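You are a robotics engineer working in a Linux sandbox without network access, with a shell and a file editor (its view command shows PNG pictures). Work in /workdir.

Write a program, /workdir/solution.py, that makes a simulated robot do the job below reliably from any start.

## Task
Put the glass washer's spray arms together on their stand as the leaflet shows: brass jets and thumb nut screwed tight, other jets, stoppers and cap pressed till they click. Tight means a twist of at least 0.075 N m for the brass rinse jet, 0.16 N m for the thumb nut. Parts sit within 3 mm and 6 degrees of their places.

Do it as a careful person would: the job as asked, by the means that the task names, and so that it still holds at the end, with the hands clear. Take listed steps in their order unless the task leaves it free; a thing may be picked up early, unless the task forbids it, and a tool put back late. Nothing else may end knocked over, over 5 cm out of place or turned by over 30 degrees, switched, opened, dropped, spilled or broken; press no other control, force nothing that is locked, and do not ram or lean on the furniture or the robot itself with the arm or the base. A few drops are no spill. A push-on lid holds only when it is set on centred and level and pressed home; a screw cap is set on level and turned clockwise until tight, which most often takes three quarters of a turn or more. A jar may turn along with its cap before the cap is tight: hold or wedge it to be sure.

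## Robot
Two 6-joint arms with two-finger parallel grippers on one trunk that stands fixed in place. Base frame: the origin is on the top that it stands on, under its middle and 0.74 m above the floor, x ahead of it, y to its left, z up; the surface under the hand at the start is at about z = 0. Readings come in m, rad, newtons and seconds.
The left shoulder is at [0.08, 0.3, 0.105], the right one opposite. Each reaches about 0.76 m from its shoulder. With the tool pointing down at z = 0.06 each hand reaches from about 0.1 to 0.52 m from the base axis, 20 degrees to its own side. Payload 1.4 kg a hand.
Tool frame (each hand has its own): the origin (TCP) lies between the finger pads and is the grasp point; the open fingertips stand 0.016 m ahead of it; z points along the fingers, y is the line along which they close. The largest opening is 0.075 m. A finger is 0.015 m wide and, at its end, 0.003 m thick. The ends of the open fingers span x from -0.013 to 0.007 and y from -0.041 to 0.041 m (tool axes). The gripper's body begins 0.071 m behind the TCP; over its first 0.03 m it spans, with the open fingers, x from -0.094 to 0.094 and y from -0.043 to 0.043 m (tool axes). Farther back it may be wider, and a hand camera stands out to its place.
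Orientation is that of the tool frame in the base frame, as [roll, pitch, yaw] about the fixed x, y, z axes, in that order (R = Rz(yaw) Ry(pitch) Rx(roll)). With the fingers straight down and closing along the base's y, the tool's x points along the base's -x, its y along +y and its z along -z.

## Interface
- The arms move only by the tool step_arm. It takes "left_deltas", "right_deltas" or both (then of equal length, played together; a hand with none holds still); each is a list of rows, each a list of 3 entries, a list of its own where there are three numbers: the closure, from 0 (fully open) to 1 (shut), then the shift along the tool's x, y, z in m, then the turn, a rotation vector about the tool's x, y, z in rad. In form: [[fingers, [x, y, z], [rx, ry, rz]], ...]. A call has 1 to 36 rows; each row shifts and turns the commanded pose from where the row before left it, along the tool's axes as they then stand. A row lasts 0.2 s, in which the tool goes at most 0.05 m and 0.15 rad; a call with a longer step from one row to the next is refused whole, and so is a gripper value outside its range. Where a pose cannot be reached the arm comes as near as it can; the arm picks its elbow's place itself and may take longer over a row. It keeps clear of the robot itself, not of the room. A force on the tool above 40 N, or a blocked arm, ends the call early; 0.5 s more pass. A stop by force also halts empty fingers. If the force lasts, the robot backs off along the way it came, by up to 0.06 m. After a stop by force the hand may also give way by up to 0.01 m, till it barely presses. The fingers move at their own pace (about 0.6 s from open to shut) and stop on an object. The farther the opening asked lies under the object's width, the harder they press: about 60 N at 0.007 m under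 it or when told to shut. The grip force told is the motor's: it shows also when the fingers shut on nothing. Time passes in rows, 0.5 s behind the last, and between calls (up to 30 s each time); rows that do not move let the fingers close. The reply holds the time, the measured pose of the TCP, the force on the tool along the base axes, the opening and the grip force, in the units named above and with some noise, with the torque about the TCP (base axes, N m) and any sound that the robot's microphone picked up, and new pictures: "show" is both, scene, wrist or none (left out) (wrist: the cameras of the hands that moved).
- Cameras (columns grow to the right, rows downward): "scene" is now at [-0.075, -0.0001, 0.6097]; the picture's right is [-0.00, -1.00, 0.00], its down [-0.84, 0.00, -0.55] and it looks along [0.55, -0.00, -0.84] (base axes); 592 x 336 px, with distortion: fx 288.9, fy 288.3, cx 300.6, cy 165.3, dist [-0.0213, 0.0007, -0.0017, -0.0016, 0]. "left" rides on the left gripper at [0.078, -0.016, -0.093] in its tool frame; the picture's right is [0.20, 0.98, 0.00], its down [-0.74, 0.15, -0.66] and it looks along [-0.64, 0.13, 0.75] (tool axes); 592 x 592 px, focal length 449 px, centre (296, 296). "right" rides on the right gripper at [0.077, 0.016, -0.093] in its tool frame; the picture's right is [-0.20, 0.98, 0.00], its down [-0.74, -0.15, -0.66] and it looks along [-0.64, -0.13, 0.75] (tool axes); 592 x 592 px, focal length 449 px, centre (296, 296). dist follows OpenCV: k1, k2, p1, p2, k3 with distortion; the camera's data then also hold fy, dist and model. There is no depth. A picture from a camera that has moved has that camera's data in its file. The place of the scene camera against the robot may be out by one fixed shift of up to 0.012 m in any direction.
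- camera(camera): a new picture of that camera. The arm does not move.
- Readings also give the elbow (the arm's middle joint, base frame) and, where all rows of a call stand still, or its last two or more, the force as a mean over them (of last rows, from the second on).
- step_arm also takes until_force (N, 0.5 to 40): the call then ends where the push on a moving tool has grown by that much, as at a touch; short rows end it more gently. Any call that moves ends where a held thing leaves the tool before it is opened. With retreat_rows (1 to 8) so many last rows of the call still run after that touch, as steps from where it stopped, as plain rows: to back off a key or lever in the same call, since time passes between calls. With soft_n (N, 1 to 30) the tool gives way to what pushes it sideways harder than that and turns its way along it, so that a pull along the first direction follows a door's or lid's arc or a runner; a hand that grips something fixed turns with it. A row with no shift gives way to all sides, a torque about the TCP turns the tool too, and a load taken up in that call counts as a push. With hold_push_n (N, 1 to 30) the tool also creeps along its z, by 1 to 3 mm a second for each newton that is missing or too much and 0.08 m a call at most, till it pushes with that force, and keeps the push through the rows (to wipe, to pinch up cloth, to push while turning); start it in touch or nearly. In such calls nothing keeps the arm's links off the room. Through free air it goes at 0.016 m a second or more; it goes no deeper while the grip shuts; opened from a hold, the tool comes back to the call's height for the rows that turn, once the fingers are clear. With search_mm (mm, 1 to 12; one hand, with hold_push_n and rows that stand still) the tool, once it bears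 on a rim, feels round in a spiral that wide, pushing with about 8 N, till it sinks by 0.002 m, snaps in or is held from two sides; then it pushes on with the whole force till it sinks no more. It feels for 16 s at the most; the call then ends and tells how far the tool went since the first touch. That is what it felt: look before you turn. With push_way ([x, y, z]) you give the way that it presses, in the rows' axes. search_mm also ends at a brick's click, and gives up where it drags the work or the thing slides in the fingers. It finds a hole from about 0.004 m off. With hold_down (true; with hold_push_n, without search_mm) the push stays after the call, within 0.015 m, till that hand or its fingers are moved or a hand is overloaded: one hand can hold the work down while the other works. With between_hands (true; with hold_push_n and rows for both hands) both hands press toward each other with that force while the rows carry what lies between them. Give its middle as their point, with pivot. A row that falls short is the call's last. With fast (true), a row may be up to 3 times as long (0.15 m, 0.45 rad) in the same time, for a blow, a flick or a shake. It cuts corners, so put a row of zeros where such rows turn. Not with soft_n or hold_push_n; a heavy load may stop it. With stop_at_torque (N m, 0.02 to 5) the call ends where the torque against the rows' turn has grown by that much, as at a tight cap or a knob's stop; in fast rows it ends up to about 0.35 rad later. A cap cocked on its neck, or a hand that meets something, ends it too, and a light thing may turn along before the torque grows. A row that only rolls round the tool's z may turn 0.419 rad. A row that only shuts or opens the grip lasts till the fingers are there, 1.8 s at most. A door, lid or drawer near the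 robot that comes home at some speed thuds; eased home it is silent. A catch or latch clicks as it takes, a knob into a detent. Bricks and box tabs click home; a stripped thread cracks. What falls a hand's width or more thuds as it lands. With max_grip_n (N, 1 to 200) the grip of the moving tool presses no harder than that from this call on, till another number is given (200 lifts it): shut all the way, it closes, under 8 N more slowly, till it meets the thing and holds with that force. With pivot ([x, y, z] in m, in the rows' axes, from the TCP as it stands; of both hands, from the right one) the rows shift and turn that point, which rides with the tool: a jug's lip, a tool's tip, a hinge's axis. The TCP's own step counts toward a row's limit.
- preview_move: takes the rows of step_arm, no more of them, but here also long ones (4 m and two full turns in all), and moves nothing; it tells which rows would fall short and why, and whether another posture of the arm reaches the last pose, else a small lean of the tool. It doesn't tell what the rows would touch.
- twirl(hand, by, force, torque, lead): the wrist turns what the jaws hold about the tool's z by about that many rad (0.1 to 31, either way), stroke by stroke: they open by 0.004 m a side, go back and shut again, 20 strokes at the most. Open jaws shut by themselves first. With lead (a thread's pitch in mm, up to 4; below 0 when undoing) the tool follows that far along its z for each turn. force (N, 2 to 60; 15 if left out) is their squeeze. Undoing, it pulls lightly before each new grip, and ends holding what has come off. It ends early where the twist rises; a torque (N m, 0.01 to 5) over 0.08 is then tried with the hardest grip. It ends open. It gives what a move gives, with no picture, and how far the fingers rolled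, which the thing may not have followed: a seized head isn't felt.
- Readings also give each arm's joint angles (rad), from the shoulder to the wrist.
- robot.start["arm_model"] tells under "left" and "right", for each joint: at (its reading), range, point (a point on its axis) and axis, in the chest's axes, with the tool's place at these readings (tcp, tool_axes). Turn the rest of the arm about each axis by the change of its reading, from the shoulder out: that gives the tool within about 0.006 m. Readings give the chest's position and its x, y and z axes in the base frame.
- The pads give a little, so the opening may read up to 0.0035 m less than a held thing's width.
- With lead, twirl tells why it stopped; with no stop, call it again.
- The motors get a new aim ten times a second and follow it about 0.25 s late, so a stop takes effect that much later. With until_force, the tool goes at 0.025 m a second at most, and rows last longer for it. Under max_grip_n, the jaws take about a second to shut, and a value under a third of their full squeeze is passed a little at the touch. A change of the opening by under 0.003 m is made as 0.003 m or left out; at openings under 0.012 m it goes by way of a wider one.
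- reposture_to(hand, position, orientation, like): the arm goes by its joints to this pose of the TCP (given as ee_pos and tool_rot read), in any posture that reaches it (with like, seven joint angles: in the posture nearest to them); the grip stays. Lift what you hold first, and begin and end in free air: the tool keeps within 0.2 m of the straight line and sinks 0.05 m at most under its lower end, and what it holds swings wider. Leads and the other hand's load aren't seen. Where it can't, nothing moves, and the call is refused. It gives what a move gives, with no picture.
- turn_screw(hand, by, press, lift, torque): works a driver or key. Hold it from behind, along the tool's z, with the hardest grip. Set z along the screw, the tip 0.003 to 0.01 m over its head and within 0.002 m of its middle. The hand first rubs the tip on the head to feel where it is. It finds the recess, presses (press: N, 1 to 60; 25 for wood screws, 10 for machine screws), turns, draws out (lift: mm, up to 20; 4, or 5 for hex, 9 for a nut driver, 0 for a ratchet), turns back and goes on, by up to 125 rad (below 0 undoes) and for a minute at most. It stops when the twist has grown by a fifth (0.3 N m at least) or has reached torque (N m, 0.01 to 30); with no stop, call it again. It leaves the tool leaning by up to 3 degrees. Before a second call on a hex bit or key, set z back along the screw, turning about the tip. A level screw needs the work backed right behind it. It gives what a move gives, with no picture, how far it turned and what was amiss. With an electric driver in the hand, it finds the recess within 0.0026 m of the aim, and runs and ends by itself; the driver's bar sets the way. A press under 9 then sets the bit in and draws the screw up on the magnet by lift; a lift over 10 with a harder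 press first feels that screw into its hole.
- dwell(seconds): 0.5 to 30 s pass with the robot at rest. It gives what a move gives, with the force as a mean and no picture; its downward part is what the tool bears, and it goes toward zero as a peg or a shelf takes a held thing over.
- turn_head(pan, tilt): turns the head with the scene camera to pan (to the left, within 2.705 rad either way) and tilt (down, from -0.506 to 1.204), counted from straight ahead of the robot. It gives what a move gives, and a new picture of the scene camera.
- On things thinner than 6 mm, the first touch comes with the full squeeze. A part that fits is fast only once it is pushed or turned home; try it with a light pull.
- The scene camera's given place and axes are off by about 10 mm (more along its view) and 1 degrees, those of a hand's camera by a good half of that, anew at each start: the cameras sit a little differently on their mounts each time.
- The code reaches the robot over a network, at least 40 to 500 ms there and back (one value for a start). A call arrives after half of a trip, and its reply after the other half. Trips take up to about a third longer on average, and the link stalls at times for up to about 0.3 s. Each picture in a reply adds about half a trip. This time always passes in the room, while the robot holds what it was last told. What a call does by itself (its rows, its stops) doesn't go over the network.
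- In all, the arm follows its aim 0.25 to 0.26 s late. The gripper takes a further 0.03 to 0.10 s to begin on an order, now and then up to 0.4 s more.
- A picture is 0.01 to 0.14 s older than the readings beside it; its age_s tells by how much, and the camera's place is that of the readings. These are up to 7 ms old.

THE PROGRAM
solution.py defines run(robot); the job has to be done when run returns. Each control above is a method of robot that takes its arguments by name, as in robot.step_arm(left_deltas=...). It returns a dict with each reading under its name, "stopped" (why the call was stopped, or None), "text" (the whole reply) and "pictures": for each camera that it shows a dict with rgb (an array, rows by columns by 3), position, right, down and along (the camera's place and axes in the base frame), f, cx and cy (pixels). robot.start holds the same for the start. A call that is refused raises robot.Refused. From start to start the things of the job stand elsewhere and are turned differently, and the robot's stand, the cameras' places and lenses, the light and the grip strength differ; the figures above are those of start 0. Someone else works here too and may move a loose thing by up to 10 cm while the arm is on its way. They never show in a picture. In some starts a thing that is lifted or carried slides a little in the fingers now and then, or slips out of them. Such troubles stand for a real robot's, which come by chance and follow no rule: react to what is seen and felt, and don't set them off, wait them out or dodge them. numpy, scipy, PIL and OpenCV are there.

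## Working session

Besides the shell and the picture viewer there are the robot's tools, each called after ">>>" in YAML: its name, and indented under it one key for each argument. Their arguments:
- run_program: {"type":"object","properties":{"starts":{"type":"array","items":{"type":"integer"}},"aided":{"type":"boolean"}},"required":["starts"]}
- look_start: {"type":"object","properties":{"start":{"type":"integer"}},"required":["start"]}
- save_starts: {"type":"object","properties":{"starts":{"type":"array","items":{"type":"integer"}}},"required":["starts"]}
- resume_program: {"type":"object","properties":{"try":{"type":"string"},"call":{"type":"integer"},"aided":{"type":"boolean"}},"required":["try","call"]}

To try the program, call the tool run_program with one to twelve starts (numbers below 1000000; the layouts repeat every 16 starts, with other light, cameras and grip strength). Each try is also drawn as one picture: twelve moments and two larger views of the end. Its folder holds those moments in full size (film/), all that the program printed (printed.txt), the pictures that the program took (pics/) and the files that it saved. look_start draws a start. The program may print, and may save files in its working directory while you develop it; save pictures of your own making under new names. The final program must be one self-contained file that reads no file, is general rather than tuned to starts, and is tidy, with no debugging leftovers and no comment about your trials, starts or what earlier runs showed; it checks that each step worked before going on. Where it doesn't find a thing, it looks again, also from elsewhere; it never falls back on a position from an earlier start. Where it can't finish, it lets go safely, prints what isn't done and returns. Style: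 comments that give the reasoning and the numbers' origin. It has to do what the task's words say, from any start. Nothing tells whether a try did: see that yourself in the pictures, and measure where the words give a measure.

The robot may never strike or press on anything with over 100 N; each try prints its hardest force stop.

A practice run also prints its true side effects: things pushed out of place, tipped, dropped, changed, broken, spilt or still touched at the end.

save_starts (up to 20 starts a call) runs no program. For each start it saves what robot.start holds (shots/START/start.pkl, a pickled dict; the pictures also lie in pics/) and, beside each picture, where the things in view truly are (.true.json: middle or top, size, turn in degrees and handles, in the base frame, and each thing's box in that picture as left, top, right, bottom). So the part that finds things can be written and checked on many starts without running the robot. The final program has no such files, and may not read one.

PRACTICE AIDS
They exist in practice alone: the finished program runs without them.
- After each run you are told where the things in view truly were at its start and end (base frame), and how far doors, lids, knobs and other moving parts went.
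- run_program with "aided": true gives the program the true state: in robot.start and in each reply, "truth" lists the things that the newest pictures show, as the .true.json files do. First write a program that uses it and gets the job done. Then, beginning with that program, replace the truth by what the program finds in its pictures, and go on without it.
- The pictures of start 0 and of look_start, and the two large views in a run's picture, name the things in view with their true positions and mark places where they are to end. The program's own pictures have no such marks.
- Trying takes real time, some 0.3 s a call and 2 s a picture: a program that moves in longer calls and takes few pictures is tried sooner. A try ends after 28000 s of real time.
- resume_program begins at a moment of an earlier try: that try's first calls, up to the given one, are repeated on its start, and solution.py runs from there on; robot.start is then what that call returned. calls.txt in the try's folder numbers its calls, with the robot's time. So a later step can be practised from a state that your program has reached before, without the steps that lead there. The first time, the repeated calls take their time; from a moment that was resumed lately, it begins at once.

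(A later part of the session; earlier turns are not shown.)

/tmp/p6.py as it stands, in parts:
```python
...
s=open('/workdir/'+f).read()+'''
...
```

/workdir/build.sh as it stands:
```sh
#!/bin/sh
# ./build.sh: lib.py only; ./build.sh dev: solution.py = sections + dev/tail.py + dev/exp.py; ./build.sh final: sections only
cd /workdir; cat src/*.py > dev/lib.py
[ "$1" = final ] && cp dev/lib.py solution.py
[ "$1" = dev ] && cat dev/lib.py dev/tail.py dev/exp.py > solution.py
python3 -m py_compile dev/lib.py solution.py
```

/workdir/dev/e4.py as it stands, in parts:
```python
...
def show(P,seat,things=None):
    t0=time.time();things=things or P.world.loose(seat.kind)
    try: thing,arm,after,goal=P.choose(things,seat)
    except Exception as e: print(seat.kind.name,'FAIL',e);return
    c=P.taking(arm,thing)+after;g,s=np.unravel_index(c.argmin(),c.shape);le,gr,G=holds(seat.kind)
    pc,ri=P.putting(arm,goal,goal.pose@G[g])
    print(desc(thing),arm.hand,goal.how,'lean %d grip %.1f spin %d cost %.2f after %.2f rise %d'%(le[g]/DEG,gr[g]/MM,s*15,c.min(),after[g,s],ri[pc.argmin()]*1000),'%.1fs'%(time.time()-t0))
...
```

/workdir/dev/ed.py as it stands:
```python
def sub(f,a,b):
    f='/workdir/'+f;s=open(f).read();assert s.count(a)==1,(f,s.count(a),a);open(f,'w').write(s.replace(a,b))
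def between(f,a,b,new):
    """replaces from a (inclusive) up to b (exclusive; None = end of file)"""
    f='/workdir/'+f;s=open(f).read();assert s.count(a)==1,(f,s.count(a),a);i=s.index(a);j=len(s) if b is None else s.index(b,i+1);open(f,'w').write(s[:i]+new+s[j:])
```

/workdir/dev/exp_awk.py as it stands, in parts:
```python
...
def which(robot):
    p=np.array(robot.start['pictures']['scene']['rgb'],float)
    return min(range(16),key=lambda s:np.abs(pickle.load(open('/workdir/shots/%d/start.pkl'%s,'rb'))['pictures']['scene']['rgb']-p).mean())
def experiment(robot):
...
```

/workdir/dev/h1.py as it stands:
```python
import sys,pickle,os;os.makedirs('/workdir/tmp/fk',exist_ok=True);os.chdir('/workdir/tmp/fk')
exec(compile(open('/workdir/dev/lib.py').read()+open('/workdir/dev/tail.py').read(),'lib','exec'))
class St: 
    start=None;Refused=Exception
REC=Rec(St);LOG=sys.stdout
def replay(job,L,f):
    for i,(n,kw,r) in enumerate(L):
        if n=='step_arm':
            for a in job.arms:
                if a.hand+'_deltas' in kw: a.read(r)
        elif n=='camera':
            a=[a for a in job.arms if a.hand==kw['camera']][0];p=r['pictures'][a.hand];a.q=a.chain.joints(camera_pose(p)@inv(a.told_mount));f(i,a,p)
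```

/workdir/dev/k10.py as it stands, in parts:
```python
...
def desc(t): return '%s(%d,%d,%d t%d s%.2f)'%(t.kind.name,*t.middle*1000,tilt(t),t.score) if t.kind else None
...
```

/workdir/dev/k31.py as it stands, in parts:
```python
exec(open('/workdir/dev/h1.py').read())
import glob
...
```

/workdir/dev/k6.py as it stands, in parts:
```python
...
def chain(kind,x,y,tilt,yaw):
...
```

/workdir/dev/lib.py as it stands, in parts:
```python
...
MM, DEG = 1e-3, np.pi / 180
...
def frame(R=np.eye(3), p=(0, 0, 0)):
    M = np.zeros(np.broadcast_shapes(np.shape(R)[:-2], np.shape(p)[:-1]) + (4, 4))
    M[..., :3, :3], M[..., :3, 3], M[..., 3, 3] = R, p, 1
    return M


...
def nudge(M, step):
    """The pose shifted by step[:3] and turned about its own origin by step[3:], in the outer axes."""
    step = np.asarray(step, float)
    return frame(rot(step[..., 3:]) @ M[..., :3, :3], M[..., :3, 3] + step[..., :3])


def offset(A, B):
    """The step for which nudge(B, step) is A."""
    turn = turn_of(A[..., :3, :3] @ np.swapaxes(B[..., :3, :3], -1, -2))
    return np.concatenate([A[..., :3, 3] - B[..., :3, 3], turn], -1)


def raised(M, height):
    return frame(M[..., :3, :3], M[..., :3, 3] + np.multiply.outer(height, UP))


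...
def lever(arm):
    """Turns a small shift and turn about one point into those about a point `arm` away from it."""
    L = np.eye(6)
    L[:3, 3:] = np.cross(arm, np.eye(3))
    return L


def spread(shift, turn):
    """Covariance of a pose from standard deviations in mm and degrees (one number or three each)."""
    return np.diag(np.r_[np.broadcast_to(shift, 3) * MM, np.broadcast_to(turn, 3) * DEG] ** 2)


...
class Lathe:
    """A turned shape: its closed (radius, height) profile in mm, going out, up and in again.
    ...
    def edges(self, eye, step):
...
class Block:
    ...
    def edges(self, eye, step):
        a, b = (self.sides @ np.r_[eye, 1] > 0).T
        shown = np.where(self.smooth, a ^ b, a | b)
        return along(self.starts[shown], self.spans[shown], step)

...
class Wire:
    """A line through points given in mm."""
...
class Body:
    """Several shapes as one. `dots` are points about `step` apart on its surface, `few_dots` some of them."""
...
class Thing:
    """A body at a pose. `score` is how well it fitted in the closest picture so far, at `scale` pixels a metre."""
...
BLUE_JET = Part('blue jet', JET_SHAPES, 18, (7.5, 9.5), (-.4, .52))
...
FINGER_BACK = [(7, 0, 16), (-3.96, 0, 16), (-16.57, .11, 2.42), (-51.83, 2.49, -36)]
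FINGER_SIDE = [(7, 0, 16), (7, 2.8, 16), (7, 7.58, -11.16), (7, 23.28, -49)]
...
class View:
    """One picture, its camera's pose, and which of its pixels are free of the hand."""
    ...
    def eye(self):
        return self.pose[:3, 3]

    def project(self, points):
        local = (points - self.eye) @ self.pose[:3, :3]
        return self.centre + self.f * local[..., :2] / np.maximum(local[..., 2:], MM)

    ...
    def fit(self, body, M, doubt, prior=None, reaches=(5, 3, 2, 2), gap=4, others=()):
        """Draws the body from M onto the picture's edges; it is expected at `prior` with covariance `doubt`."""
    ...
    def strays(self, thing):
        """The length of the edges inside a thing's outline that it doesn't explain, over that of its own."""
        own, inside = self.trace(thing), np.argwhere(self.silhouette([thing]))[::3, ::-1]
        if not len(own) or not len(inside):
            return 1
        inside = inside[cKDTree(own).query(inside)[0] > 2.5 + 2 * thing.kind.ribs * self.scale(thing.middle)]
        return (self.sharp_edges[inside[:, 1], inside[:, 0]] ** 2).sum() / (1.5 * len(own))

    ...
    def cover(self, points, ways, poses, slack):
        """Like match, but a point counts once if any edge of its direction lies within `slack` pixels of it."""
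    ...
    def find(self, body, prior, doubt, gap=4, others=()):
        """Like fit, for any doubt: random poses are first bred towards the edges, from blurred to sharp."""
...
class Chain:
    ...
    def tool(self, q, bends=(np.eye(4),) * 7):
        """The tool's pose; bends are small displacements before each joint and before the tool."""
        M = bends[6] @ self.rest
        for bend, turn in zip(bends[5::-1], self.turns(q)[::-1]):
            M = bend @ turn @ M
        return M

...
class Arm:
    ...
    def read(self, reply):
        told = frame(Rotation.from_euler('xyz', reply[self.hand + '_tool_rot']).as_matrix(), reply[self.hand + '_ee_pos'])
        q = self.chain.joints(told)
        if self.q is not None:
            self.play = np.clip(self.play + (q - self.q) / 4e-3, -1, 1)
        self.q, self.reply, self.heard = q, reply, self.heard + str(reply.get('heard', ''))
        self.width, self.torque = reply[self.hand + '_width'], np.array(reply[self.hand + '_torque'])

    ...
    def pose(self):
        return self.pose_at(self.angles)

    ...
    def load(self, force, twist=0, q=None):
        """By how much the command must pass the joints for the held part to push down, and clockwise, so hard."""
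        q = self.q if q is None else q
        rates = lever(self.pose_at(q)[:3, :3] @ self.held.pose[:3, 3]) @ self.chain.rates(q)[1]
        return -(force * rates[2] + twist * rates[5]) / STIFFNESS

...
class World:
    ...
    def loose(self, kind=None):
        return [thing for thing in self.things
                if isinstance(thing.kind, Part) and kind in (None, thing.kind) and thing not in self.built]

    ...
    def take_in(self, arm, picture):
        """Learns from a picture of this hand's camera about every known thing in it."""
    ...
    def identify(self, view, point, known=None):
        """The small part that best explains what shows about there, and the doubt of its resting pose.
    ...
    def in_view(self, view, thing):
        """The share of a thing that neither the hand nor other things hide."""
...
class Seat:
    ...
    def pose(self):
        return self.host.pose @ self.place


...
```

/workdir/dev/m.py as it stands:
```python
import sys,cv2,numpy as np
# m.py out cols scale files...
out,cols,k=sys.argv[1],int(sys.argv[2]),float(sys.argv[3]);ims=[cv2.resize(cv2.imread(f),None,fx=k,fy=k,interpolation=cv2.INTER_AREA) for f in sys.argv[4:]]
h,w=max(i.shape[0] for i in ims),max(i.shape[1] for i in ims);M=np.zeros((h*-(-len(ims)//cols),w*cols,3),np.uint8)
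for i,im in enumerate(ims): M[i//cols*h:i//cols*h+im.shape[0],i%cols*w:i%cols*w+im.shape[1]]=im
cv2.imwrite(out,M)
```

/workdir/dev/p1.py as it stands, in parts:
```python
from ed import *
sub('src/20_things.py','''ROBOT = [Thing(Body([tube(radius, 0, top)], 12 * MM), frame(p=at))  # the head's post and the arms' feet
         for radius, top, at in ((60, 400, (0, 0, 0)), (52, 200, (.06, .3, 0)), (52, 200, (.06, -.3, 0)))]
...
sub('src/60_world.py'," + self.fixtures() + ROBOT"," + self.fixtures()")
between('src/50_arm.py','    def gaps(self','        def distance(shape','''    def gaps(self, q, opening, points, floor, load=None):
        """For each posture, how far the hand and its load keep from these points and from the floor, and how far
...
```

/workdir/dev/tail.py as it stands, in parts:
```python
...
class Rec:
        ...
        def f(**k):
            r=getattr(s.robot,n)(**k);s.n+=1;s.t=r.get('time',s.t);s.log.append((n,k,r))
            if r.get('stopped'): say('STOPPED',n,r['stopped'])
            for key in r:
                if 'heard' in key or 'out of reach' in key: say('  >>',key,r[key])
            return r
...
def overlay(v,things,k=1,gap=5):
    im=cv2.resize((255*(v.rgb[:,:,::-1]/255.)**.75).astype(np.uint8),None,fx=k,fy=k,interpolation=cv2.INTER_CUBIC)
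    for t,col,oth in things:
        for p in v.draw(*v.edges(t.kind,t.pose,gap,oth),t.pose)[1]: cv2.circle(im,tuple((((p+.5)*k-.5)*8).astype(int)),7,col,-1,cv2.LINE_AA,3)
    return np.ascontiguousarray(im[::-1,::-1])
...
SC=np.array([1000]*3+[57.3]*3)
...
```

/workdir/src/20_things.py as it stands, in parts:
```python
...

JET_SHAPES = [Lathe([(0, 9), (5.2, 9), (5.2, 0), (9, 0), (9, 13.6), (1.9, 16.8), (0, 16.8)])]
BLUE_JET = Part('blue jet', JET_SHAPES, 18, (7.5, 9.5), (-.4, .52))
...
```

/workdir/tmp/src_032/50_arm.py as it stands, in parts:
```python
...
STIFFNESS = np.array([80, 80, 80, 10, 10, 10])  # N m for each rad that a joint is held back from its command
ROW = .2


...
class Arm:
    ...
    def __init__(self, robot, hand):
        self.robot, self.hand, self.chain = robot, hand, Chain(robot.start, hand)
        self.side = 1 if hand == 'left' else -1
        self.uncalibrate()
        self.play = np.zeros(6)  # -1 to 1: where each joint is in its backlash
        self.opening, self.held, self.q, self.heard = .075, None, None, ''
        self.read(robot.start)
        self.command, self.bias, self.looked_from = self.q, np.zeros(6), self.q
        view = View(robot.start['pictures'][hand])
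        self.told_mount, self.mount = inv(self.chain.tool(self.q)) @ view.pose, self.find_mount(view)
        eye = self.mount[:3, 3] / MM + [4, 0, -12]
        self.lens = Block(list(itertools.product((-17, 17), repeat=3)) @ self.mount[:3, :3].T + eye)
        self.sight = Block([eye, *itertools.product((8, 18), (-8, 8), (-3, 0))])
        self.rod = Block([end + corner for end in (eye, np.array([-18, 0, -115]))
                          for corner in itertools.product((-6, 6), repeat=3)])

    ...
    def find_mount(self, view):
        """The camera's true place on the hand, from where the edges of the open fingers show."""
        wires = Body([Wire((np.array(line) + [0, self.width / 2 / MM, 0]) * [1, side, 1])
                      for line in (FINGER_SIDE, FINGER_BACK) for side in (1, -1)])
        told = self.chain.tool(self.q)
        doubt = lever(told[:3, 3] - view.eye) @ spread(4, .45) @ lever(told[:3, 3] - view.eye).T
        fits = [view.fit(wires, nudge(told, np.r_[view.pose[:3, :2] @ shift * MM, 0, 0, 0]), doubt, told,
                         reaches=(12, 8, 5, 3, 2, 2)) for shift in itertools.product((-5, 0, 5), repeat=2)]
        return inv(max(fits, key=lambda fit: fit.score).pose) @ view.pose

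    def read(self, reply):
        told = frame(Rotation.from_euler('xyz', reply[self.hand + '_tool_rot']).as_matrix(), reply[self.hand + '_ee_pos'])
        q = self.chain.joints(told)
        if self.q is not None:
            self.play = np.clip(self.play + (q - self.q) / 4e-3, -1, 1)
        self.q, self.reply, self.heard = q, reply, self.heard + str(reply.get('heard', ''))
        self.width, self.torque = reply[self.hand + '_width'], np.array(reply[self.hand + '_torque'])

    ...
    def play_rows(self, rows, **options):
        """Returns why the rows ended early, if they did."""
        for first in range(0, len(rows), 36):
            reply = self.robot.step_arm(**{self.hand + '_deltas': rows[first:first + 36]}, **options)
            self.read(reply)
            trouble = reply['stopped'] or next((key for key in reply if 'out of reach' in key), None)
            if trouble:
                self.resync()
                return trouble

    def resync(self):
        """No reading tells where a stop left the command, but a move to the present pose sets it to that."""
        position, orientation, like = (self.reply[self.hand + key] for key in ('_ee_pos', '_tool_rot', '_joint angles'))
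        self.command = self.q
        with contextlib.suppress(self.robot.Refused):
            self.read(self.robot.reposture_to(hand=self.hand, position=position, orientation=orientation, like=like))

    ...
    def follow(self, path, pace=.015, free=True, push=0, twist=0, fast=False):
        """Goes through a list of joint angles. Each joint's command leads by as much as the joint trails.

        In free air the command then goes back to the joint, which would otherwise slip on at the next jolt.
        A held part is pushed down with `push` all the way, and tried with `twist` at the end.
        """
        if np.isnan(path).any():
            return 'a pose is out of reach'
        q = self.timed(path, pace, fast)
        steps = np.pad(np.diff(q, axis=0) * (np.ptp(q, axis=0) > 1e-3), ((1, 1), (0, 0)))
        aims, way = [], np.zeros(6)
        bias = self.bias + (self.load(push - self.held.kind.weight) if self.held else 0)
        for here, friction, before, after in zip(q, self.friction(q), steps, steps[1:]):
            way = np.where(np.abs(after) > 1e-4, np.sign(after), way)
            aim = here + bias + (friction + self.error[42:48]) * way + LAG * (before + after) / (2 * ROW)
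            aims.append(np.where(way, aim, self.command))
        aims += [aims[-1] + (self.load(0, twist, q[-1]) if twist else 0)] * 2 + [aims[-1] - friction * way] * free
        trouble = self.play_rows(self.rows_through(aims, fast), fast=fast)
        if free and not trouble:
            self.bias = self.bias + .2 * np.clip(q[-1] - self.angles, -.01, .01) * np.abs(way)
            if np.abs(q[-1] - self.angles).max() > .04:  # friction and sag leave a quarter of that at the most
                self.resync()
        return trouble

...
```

```bash
cd /workdir && cat > dev/k32.py <<'E'
exec(open('/workdir/dev/h1.py').read())
import glob
def wires(w,sides=(1,-1)): return Body([Wire((np.array(line)+[0,w/2/MM,0])*[1,side,1]) for line in (FINGER_SIDE,FINGER_BACK) for side in sides])
def old(view,told,w):
    doubt=lever(told[:3,3]-view.eye)@spread(4,.45)@lever(told[:3,3]-view.eye).T
    fits=[view.fit(wires(w),nudge(told,np.r_[view.pose[:3,:2]@shift*MM,0,0,0]),doubt,told,reaches=(12,8,5,3,2,2)) for shift in itertools.product((-5,0,5),repeat=2)]
    return max(fits,key=lambda f:f.score)
def new(view,told,w):
    W=wires(w);doubt=lever(told[:3,3]-view.eye)@spread(4,.45)@lever(told[:3,3]-view.eye).T
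    grid=np.array(list(itertools.product(np.arange(-13,14),np.arange(-13,14),np.arange(-15,16,2.5))))*MM
    poses=frame(told[:3,:3],told[:3,3]+grid@view.pose[:3,:3].T)
    merit=view.cover(*view.edges(W,told,12,()),poses,3)
    fits=[view.fit(W,M,doubt,told,reaches=(8,5,3,2,2)) for M in poses[np.argsort(-merit)[:40:5]]]
    return max(fits,key=lambda f:f.score)
for d in sorted(glob.glob('/workdir/shots/*'),key=lambda s:int(s.split('/')[-1])):
    S=pickle.load(open(d+'/start.pkl','rb'));o=d.split('/')[-1]
    for h in 'right','left':
        told=frame(Rotation.from_euler('xyz',S[h+'_tool_rot']).as_matrix(),S[h+'_ee_pos']);v=View(S['pictures'][h]);w=S[h+'_width']
        a=old(v,told,w);t=time.time();b=new(v,told,w);m=inv(b.pose)@v.pose
        o+=' | %.2f %.2f d%.1f %s %.1fs'%(a.score,b.score,norm((a.pose-b.pose)[:3,3])*1000,(offset(m,inv(told)@v.pose)*SC).round(1)[:3],time.time()-t)
    print(o)
E
python3 dev/k32.py
```

```text
0 | 0.84 0.84 d0.0 [ 0.9  1.1 -2.4] 1.3s | 0.89 0.89 d0.0 [ 4.1  0.8 -2.5] 0.4s
1 | 0.85 0.85 d0.0 [-0.9 -2.3 -3.6] 0.5s | 0.82 0.82 d0.0 [-0.1  0.9 -4.7] 0.4s
2 | 0.92 0.92 d0.0 [ 0.3 -5.4  1. ] 0.4s | 0.85 0.85 d0.0 [-2.6  1.6 -0.5] 0.4s
3 | 0.86 0.86 d0.0 [-2.6 -2.6  5.2] 0.4s | 0.88 0.88 d0.0 [-2.6 -5.3  3. ] 0.7s
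4 | 0.87 0.87 d0.0 [-2.7 -1.4  1.6] 0.4s | 0.84 0.84 d0.0 [ 5.8 -0.7 -2.5] 0.4s
5 | 0.84 0.84 d0.0 [ 6.9  3.8 -4.4] 0.5s | 0.80 0.80 d0.0 [0.6 4.  6.2] 0.8s
6 | 0.47 0.86 d7.5 [-7.5  6.3  2.7] 1.2s | 0.85 0.85 d0.0 [ 1.3 -1.8  4.9] 1.5s
7 | 0.84 0.84 d0.0 [ 7.9 -0.3 -3.1] 0.4s | 0.88 0.88 d0.0 [-0.3  1.2  3.4] 0.4s
8 | 0.86 0.86 d0.0 [ 3.1  4.7 -3.4] 0.4s | 0.83 0.83 d0.0 [-0.6 -3.9  3.3] 0.4s
9 | 0.89 0.89 d0.0 [-0.1 -3.4  2.4] 0.4s | 0.84 0.84 d0.0 [ 2.6 -4.2 -7.9] 0.4s
10 | 0.93 0.93 d0.0 [-0.8 -8.3  3.3] 0.7s | 0.86 0.86 d0.0 [-1.3  1.3 -6.4] 0.4s
11 | 0.85 0.85 d0.0 [ 5.4 -2.8  3.5] 0.4s | 0.85 0.85 d0.0 [-0.9 -2.8 -5.9] 0.4s
12 | 0.85 0.85 d0.0 [6.3 0.2 0.5] 0.8s | 0.80 0.80 d0.0 [ 1.6 -5.9 -1.7] 0.4s
13 | 0.88 0.88 d0.0 [-7.  -1.8 12.7] 0.4s | 0.84 0.84 d0.0 [-2.8 -1.1 -1.9] 0.4s
14 | 0.79 0.79 d0.0 [  6.4   0.  -10.1] 0.8s | 0.87 0.87 d0.0 [-4.1  2.   7.2] 0.4s
15 | 0.92 0.92 d0.0 [ 8.4 -1.4 -6.7] 0.4s | 0.43 0.87 d15.1 [-11.1   1.5  11.4] 0.5s
900 | 0.86 0.86 d0.0 [-3.3  0.5 11.7] 0.7s | 0.82 0.82 d0.0 [-3.7  0.3  9.8] 0.5s
901 | 0.84 0.84 d0.0 [ 3.3 -3.4 -9.3] 0.4s | 0.86 0.86 d0.0 [-10.9   2.   11.9] 0.4s
902 | 0.86 0.86 d0.0 [1.6 1.8 8.5] 0.8s | 0.81 0.81 d0.0 [ 1.4 -5.8 -4.3] 0.4s
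903 | 0.82 0.82 d0.0 [ 6.1  1.4 -5.1] 0.4s | 0.87 0.87 d0.0 [-0.2  3.4  6.5] 0.5s
904 | 0.86 0.86 d0.0 [ 2.6 -5.2 -3. ] 0.6s | 0.79 0.79 d0.0 [-4.8  4.6  8.2] 0.4s
905 | 0.92 0.92 d0.0 [ 2.4  4.5 -2.4] 0.4s | 0.87 0.87 d0.0 [1.1 2.6 8. ] 0.8s
906 | 0.26 0.90 d15.2 [14.3 -1.6  0.8] 0.4s | 0.87 0.87 d0.0 [-7.1  4.6 -4.3] 0.5s
907 | 0.83 0.83 d0.0 [-3.6 -0.4  8.6] 0.8s | 0.86 0.86 d0.0 [2.6 3.6 4.9] 0.5s
908 | 0.86 0.86 d0.0 [4.2 1.5 0.1] 0.5s | 0.73 0.74 d0.0 [ 0.1 -1.2  2. ] 0.8s
909 | 0.86 0.86 d0.0 [ 5.1  1.5 11.2] 0.5s | 0.87 0.87 d0.0 [-5.   3.9 -0.2] 0.4s
910 | 0.87 0.87 d0.0 [10.5  6.3 -6.5] 0.7s | 0.84 0.84 d0.0 [4.6 0.8 3.9] 0.5s
911 | 0.92 0.92 d0.0 [10.4  2.8  0.5] 0.4s | 0.88 0.88 d0.0 [-7.5  4.2  8.2] 0.4s
912 | 0.85 0.85 d0.0 [-1.4 -4.9  2.9] 0.8s | 0.87 0.87 d0.0 [ 2.6  4.4 -5.7] 0.5s
913 | 0.85 0.85 d0.0 [ 6.6 -2.5 -8.8] 0.5s | 0.86 0.86 d0.0 [-1.7 -2.2  1.8] 0.9s
914 | 0.93 0.93 d0.0 [ 7.2 -3.4 -1.9] 0.4s | 0.86 0.86 d0.0 [10.   2.6 -0.9] 0.4s
915 | 0.86 0.86 d0.0 [-8.9  1.1  8.5] 0.4s | 0.85 0.85 d0.0 [ 5.1 -3.9 -9.1] 0.8s
916 | 0.85 0.85 d0.0 [-0.8 -2.7 -2.8] 0.5s | 0.86 0.85 d0.0 [-1.5  2.4 -2.4] 0.4s
917 | 0.48 0.88 d2.5 [-11.    0.4  15.3] 0.4s | 0.86 0.86 d0.0 [4.7 3.1 1.7] 0.6s
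918 | 0.82 0.82 d0.0 [ 4.3 -3.4 -3.6] 0.5s | 0.82 0.82 d0.0 [ 6.3  1.  -5.1] 0.4s
919 | 0.86 0.86 d0.0 [ 1.2  1.5 -4.8] 0.4s | 0.85 0.85 d0.0 [-4.9  1.8  7. ] 0.6s
```

```bash
cd /workdir && cat > dev/k31.py <<'E'
import pickle,numpy as np
np.set_printoptions(suppress=True,linewidth=200)
M=pickle.load(open('/workdir/runs/032_start6/moves.pkl','rb'))
for n,h,q,a,b in M:
  if h=='right' and (444<n<525): print(n,(b*1000).round(),((q[-1]-a)*1000).round())
E
python3 dev/k31.py; sed -n '445,457p' runs/032_start6/calls.txt | cut -c1-200
```

```text
450 [ 1. -0. -5.  4. -0.  3.] [ 19.  -2.  13.   3.   1. -15.]
453 [ 3. -1. -3.  4.  0.  1.] [ 12.  -3.  10.  -2.   1. -17.]
454 [ 5. -1. -1.  4.  0. -1.] [  9.   7.   5.  -8.   5. -11.]
455 [ 6.  0.  0.  2.  1. -3.] [  1.   6.   6. -15.   1.   0.]
458 [ 7.  1.  1.  0.  1. -3.] [ 15.   6.   0.  -6.   1. -15.]
460 [ 9.  3.  1. -1.  2. -5.] [  2.  -6.   9.   1. -11. -16.]
463 [ 9.  1.  3. -1. -0. -7.] [ 8.  7. -3.  0. -1.  4.]
471 [11.  3.  3. -1. -1. -6.] [ -0.  -6.   3.   1.  -8. -21.]
474 [11.  2.  3. -0. -2. -8.] [10.  4. -1. -2.  2.  5.]
482 [13.  2.  3. -1. -2. -7.] [  1.  -6.   2.   5.  -3. -17.]
485 [13.  1.  3.  0. -3. -9.] [ 8. -1. 12. -9.  4.  8.]
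493 [14.  1.  5. -2. -2. -7.] [ -4.  -4.   8.  -6.  -6. -21.]
496 [14.  0.  7. -3. -3. -9.] [-2. -2.  2.  5.  0.  3.]
499 [13. -0.  7. -2. -3. -9.] [-1. -4.  3.  3. -1. -6.]
500 [ 13.  -1.   8.  -1.  -3. -10.] [ -3.  -2.   1.  -3.   1. -15.]
501 [ 12.  -1.   8.  -2.  -3. -12.] [ 1. -1.  1. -9. -0.  1.]
504 [ 12.  -2.   9.  -4.  -3. -12.] [  2. -16.  -2.  20. -16.  -3.]
506 [ 13.  -4.   8.  -2.  -5. -13.] [  2. -15.   1.  13.  -8.   1.]
507 [ 13.  -6.   8.   0.  -6. -13.] [  3. -11.   1.  -4.   6.  -0.]
510 [ 13.  -8.   8.  -0.  -5. -13.] [ 18. -13.  12.   0.   1.  18.]
514 [ 15. -10.  10.  -0.  -5. -11.] [ 14.  -9.  18. -19.  -2.  11.]
517 [ 17. -11.  12.  -2.  -5.  -9.] [ 12.  -5.   6.  -3. -15.   4.]
519 [ 19. -12.  14.  -3.  -7.  -8.] [13. -3.  3.  1. -5.  8.]
520 [ 21. -13.  14.  -3.  -8.  -6.] [14. -0.  1. -1. -1.  1.]
521 [ 23. -13.  14.  -3.  -8.  -6.] [ 7. -1.  3. -3. -0. -0.]
522 [ 25. -13.  14.  -3.  -8.  -6.] [ 1.  1. -2.  2.  9. -1.]
524 [ 25. -13.  14.  -3.  -6.  -6.] [ 6. -4.  1. -1. -2.  1.]
445 1432.6 s step_arm
446 1434.5 s step_arm
447 1441.2 s step_arm
448 1442.2 s reposture_to
449 1442.4 s camera
450 1456.3 s step_arm
451 1456.5 s camera
452 1460.5 s step_arm
453 1463.5 s step_arm
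454 1469.8 s step_arm
455 1472.2 s step_arm
456 1473.5 s step_arm
457 1473.7 s camera
```

```bash
cd /workdir && cat > dev/k31.py <<'E'
import pickle,numpy as np
S,L=pickle.load(open('/workdir/runs/032_start6/log.pkl','rb'))
for n in 446,447,448,587,588,590:
    r=L[n-1][2];print(n,L[n-1][0],r['right_ee_pos'],r['right_tool_rot'],r['right_joint angles'],r['stopped'],[(k,r[k]) for k in r if 'reach' in k or 'note' in k])
print(L[447][2]['text'][:600])
E
python3 dev/k31.py; cd runs/032_start6; python3 /workdir/dev/m.py /workdir/tmp/a.png 3 0.6 v449.jpg v451.jpg v457.jpg v586.jpg v589.jpg v591.jpg
```

```text
446 step_arm [0.2318, -0.6015, 0.254] [-3.131, 0.545, 2.11] [-1.051, 0.058, 0.0, 1.285, 1.255, 1.573, -0.016] None []
447 step_arm [0.1413, -0.3266, 0.0614] [2.541, -0.033, -1.641] [0.084, -0.101, 0.0, 2.361, 1.48, 1.511, -1.424] stopped in row 29 (right hand): the arm was blocked (arm near the robot's body); the commanded pose is now the measured one []
448 reposture_to [0.1413, -0.3265, 0.0614] [2.541, -0.033, -1.641] [0.086, -0.101, 0.0, 2.361, 1.48, 1.511, -1.424] None []
587 step_arm [0.1507, -0.3669, 0.0713] [2.657, -0.03, -1.804] [-0.209, -0.161, 0.0, 2.307, 1.48, 1.587, -1.536] None [('right hand out of reach, approached as far as the arm can', "row 11 (row 11: the arm would meet the robot's body; short by 0.009 m and 0.07 rad)")]
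588 reposture_to [0.1508, -0.3667, 0.0712] [2.657, -0.03, -1.804] [-0.209, -0.159, 0.0, 2.307, 1.48, 1.585, -1.536] None []
590 step_arm [0.1122, -0.3672, 0.0868] [-3.136, -0.454, 2.983] [-0.475, -0.166, 0.0, 2.306, 1.435, 1.714, -0.284] None [('right hand out of reach, approached as far as the arm can', "row 22 (row 22: the arm would meet the robot's body; short by 0.001 m and 0.07 rad)")]
time: 1442.2
left_ee_pos: [0.229, 0.5999, 0.2515]
left_tool_rot: [-3.14, 0.534, -2.084]
left_wrist_force: [0.2, -0.1, 0.1]
left_torque: [-0.02, 0.0, -0.01]
left_width: 0.0343
left_grip_force: 0.0
left_joint angles: [-1.058, 0.051, 0.0, 1.302, 1.255, 1.569, 0.0]
left_elbow: [0.0759, 0.3291, 0.369]
right_ee_pos: [0.1413, -0.3265, 0.0614]
right_tool_rot: [2.541, -0.033, -1.641]
right_wrist_force: [-0.4, 1.1, 0.5]
right_torque: [-0.05, 0.02, 0.04]
right_width: 0.0339
right_grip_force: 0.0
right_joint angles: [0.086, -0.101, 0.0, 2.361, 1.48, 1.511, -1.424]
right_elbow: [0.053, -0.3011, 0.3681]
che
```

View /workdir/tmp/a.png

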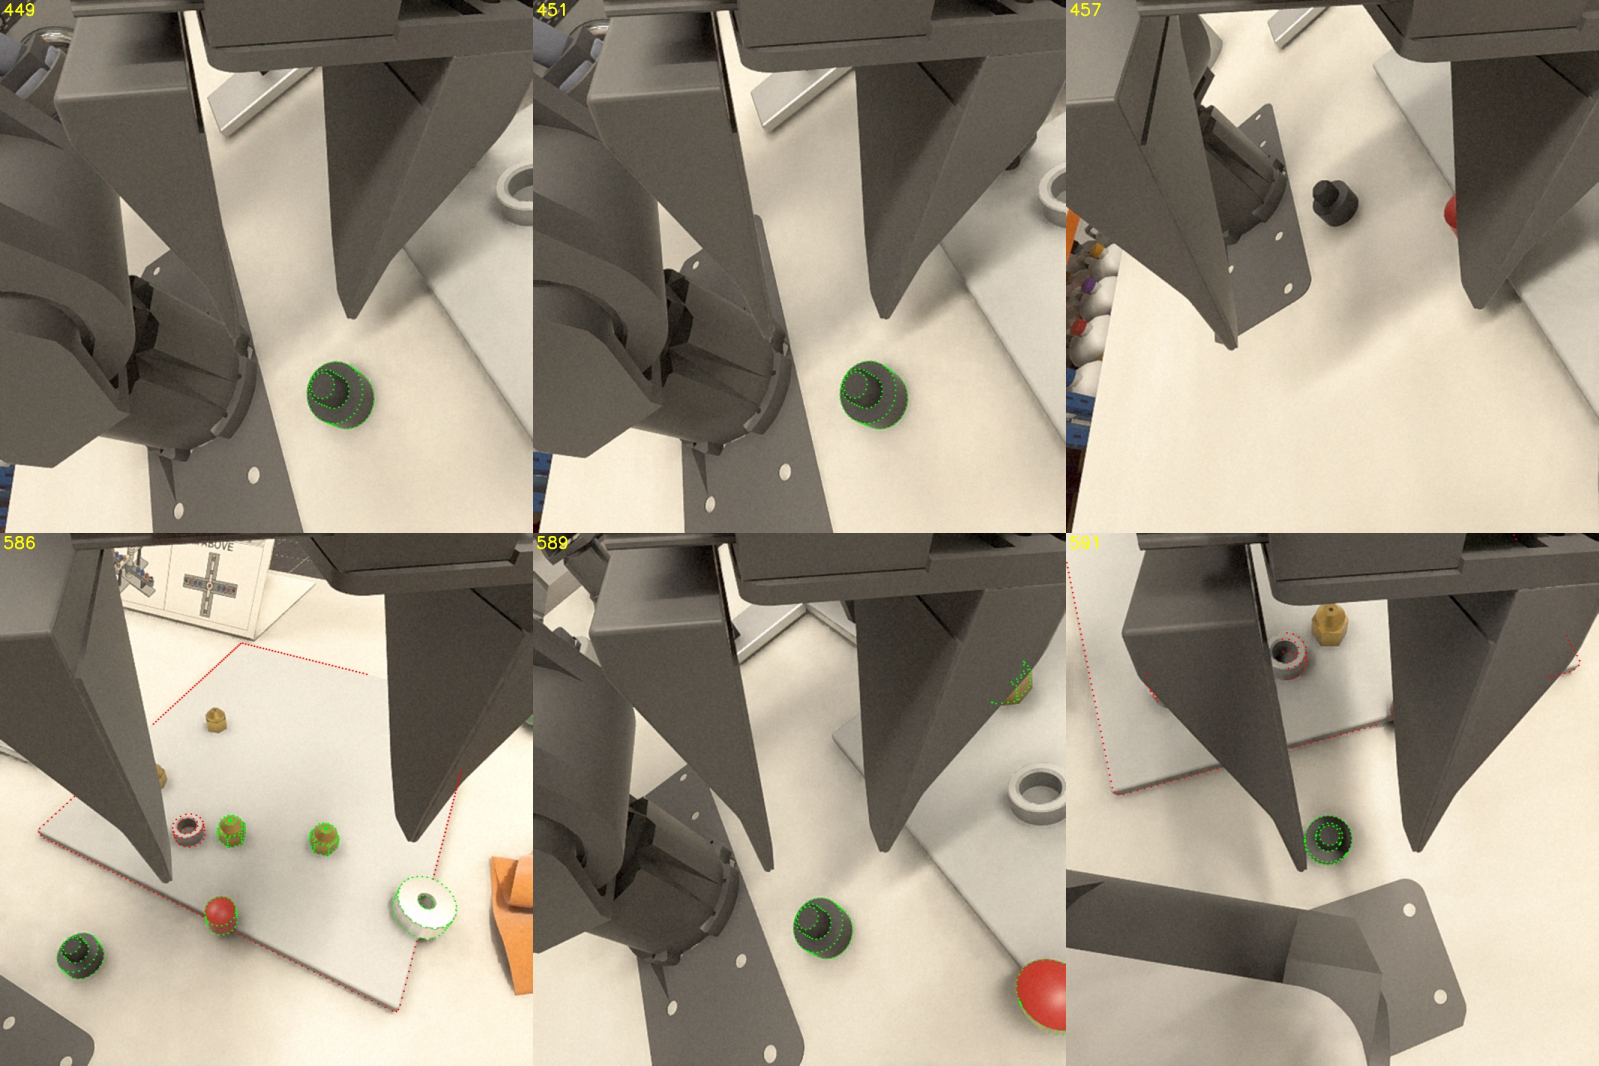

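```bash
cd /workdir/runs/032_start6; python3 /workdir/dev/m.py /workdir/tmp/a.png 3 0.6 v443.jpg v466.jpg v235.jpg v239.jpg v059.jpg v078.jpg
```

```text
(no output)
```

View /workdir/tmp/a.png

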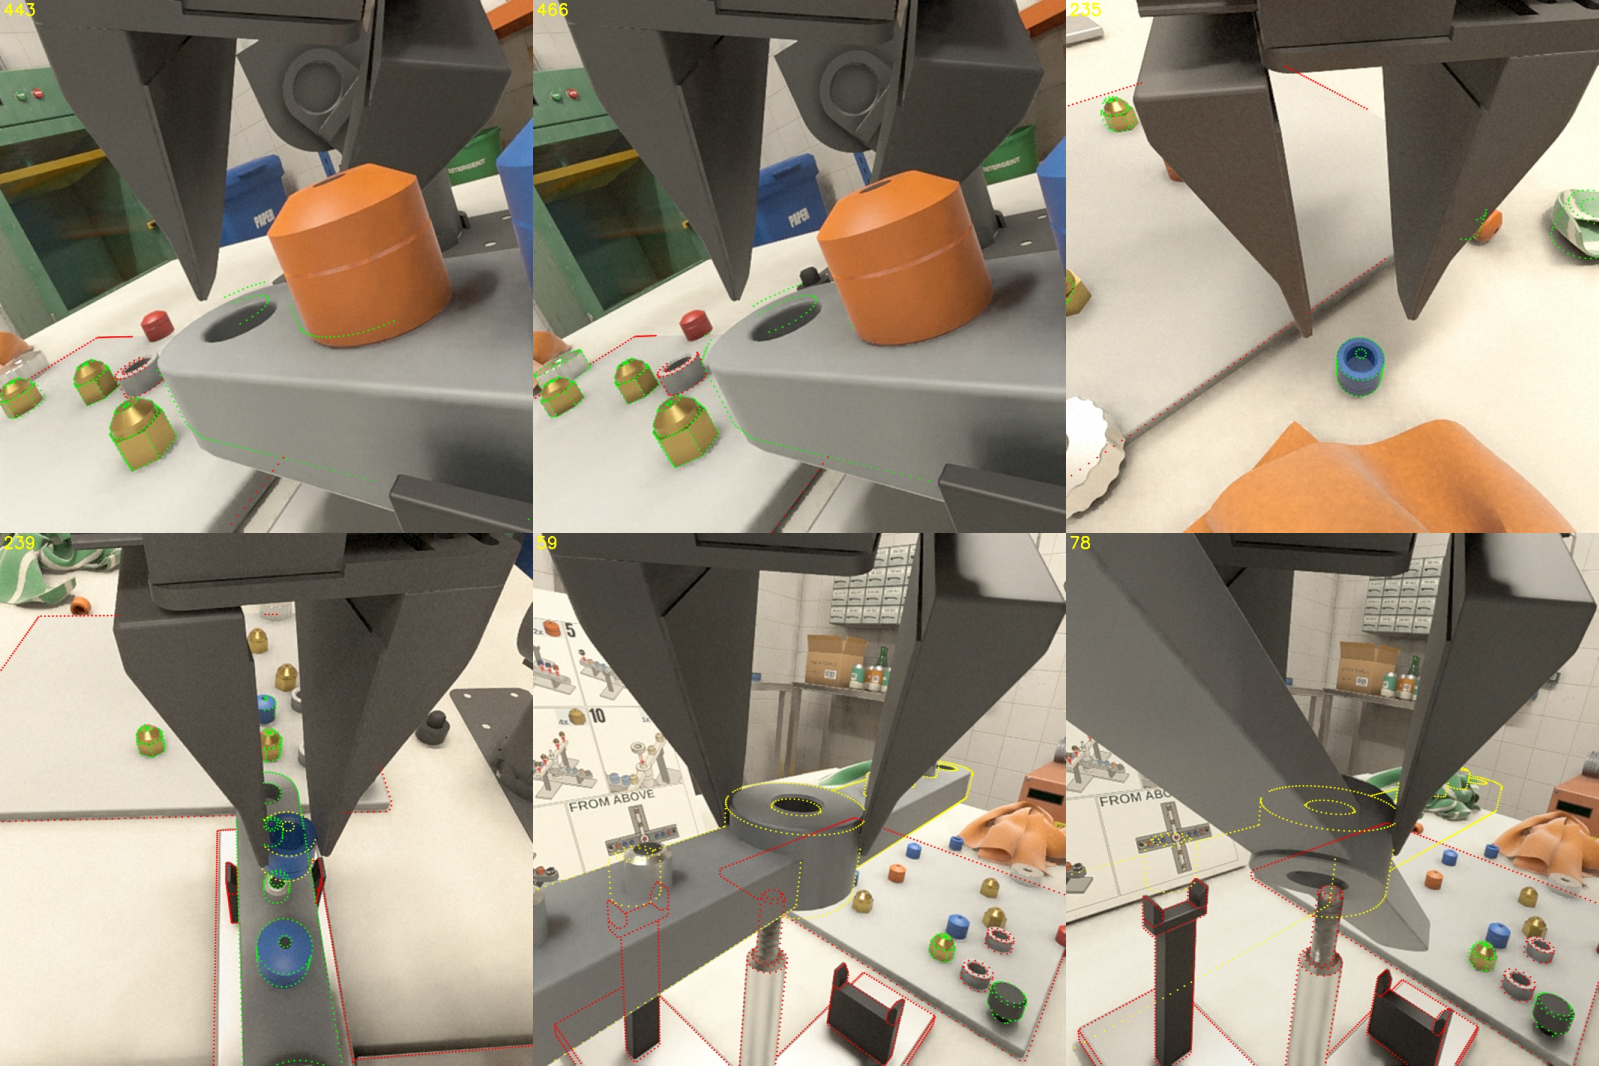

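```bash
cd /workdir && cat > dev/k33.py <<'E'
exec(open('/workdir/dev/h1.py').read())
job=load('/workdir/runs/032_start6/ck_233_blue_jet.pkl');S,L=pickle.load(open('/workdir/runs/032_start6/log.pkl','rb'))
w=job.world;t=min(w.loose(BLUE_JET),key=lambda t:t.pose[1,3])
def f(i,a,p):
    v=w.take_in(a,p);print(desc(t),w.in_view(v,t),w.merit(v,t,v.fits[t]),v.fits[t].score,v.strays(t))
    new,d=w.identify(v,t.middle,t);print(desc(new),v.strays(new))
    ims=[]
    for M in t.pose,t.flipped:
      for dz in 0,2:
        fit=v.find(BLUE_JET,raised(M,dz*MM),spread((3,3,2),(1,1,10)),3);n=Thing(BLUE_JET,fit.pose);print(desc(n),'%.2f %.2f %.2f st %.2f m %.2f'%(fit.score,fit.all_round,fit.closed,v.strays(n),w.merit(v,n,fit)))
        c=(591-v.project(n.middle)+.5)*6;im=overlay(v,[(n,(0,255,255),[])],6,3);ims.append(im[int(c[1])-240:int(c[1])+240,int(c[0])-200:int(c[0])+200])
    cv2.imwrite('/workdir/tmp/a.png',np.hstack(ims))
replay(job,L[233:235],f)
E
python3 dev/k33.py
```

```text
blue jet(322,-567,8 t0 s0.00) 1.0 0.6146432202915495 0.7460535764460215 0.38162974
blue jet(322,-567,8 t2 s0.64) 0.37429008
blue jet(322,-568,9 t0 s0.00) 0.74 0.67 0.66 st 0.39 m 0.61
blue jet(321,-568,9 t0 s0.00) 0.73 0.67 0.66 st 0.38 m 0.61
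blue jet(321,-568,6 t179 s0.00) 0.72 0.65 0.54 st 0.15 m 0.63
blue jet(321,-568,7 t179 s0.00) 0.72 0.64 0.52 st 0.15 m 0.62
```

View /workdir/tmp/a.png

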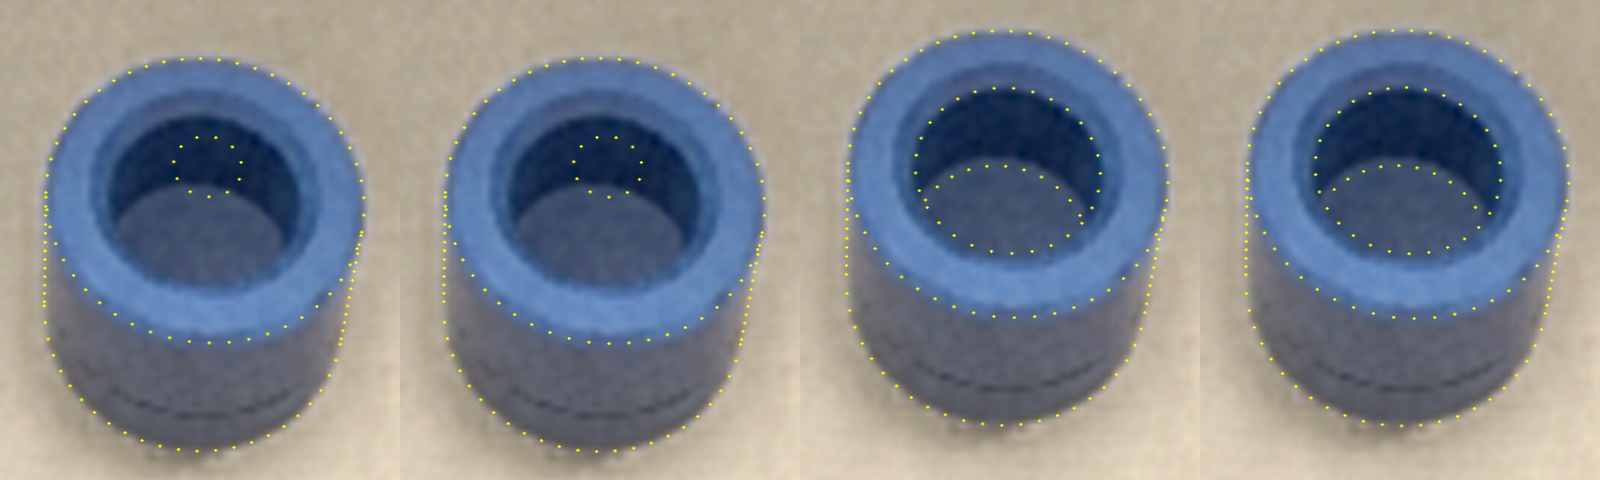

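```bash
cd /workdir && python3 - <<'E'
exec(open('dev/ed.py').read())
f='src/20_things.py'
sub(f,"JET_SHAPES = [Lathe([(0, 9), (5.2, 9), (5.2, 0), (9, 0), (9, 13.6), (1.9, 16.8), (0, 16.8)])]",
"JET_SHAPES = [Lathe([(0, 9.5), (5.3, 9.5), (5.3, 1.1), (6.3, 0), (9, 0), (9, 13.6), (1.9, 16.8), (0, 16.8)])]")
f='src/50_arm.py'
between(f,'''        """The camera's true place on the hand''','''    def read(self, reply):''','''        """The camera's true place on the hand, from where the edges of the open fingers show.

        It is told to about 3.5 mm across the view and 8 mm along it; the search goes four times as far.
        """
        wires = Body([Wire((np.array(line) + [0, self.width / 2 / MM, 0]) * [1, side, 1])
                      for line in (FINGER_SIDE, FINGER_BACK) for side in (1, -1)])
        told, axes = self.chain.tool(self.q), view.pose[:3, :3]
        share = lever(told[:3, 3] - view.eye) @ np.kron(np.eye(2), axes)
        doubt = share @ spread((3.5, 3.5, 8), .45) @ share.T
        shifts = np.mgrid[-15:15.1:1.25, -15:15.1:1.25, -30:31:3].reshape(3, -1).T * MM
        poses = frame(told[:3, :3], told[:3, 3] + shifts @ axes.T)
        merit = view.cover(*view.edges(wires, told, 12, ()), poses, 3)
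        fits = [view.fit(wires, M, doubt, told, reaches=(8, 5, 3, 2, 2)) for M in poses[np.argsort(-merit)[:60:4]]]
        return inv(max(fits, key=lambda fit: fit.score).pose) @ view.pose

''')
sub(f,"self.command, self.bias, self.looked_from = self.q, np.zeros(6), self.q","self.command, self.bias, self.adrift, self.looked_from = self.q, np.zeros(6), False, self.q")
sub(f,'''                self.resync()
                return trouble''','''                self.resync()
                self.adrift = True  # in touch with something that is only rough, so it is done again in free air
                return trouble''')
sub(f,'''            self.bias = self.bias + .2 * np.clip(q[-1] - self.angles, -.01, .01) * np.abs(way)
            if np.abs(q[-1] - self.angles).max() > .04:  # friction and sag leave a quarter of that at the most
                self.resync()
''','''            miss = q[-1] - self.angles
            if np.abs(miss).max() > .04 or self.adrift and np.ptp(q, axis=0).max() > .3:
                self.resync()
                self.adrift = False
            elif np.abs(miss[:3]).max() < .018:  # more than that isn't friction or sag: something is in the way
                self.bias = np.clip(self.bias + .2 * np.clip(miss, -.01, .01) * np.abs(way), -MOST_BIAS, MOST_BIAS)
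''')
sub(f,"ROW = .2\n","MOST_BIAS = np.array([8, 8, 20, 20, 8, 25]) * 1e-3  # by how much a joint may rest off its command, beyond friction\nROW = .2\n")
E
./build.sh; grep -n "def between" -A8 dev/ed.py; sed -n '/def find_mount/,/def angles/p' src/50_arm.py | tail -16; python3 dev/k33.py
```

```text
3:def between(f,a,b,new):
4-    """replaces from a (inclusive) up to b (exclusive; None = end of file)"""
5-    f='/workdir/'+f;s=open(f).read();assert s.count(a)==1,(f,s.count(a),a);i=s.index(a);j=len(s) if b is None else s.index(b,i+1);open(f,'w').write(s[:i]+new+s[j:])
        shifts = np.mgrid[-15:15.1:1.25, -15:15.1:1.25, -30:31:3].reshape(3, -1).T * MM
        poses = frame(told[:3, :3], told[:3, 3] + shifts @ axes.T)
        merit = view.cover(*view.edges(wires, told, 12, ()), poses, 3)
        fits = [view.fit(wires, M, doubt, told, reaches=(8, 5, 3, 2, 2)) for M in poses[np.argsort(-merit)[:60:4]]]
        return inv(max(fits, key=lambda fit: fit.score).pose) @ view.pose

    def read(self, reply):
        told = frame(Rotation.from_euler('xyz', reply[self.hand + '_tool_rot']).as_matrix(), reply[self.hand + '_ee_pos'])
        q = self.chain.joints(told)
        if self.q is not None:
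            self.play = np.clip(self.play + (q - self.q) / 4e-3, -1, 1)
        self.q, self.reply, self.heard = q, reply, self.heard + str(reply.get('heard', ''))
        self.width, self.torque = reply[self.hand + '_width'], np.array(reply[self.hand + '_torque'])

    @property
    def angles(self):
blue jet(322,-567,8 t0 s0.00) 1.0 0.6146432202915495 0.7460535764460215 0.38162974
blue jet(321,-568,8 t180 s0.77) 0.024748951
blue jet(322,-568,9 t0 s0.00) 0.74 0.67 0.66 st 0.39 m 0.61
blue jet(321,-568,9 t0 s0.00) 0.73 0.67 0.66 st 0.38 m 0.61
blue jet(321,-568,7 t179 s0.00) 0.73 0.69 0.68 st 0.02 m 0.77
blue jet(320,-569,9 t179 s0.00) 0.71 0.68 0.67 st 0.03 m 0.76
```

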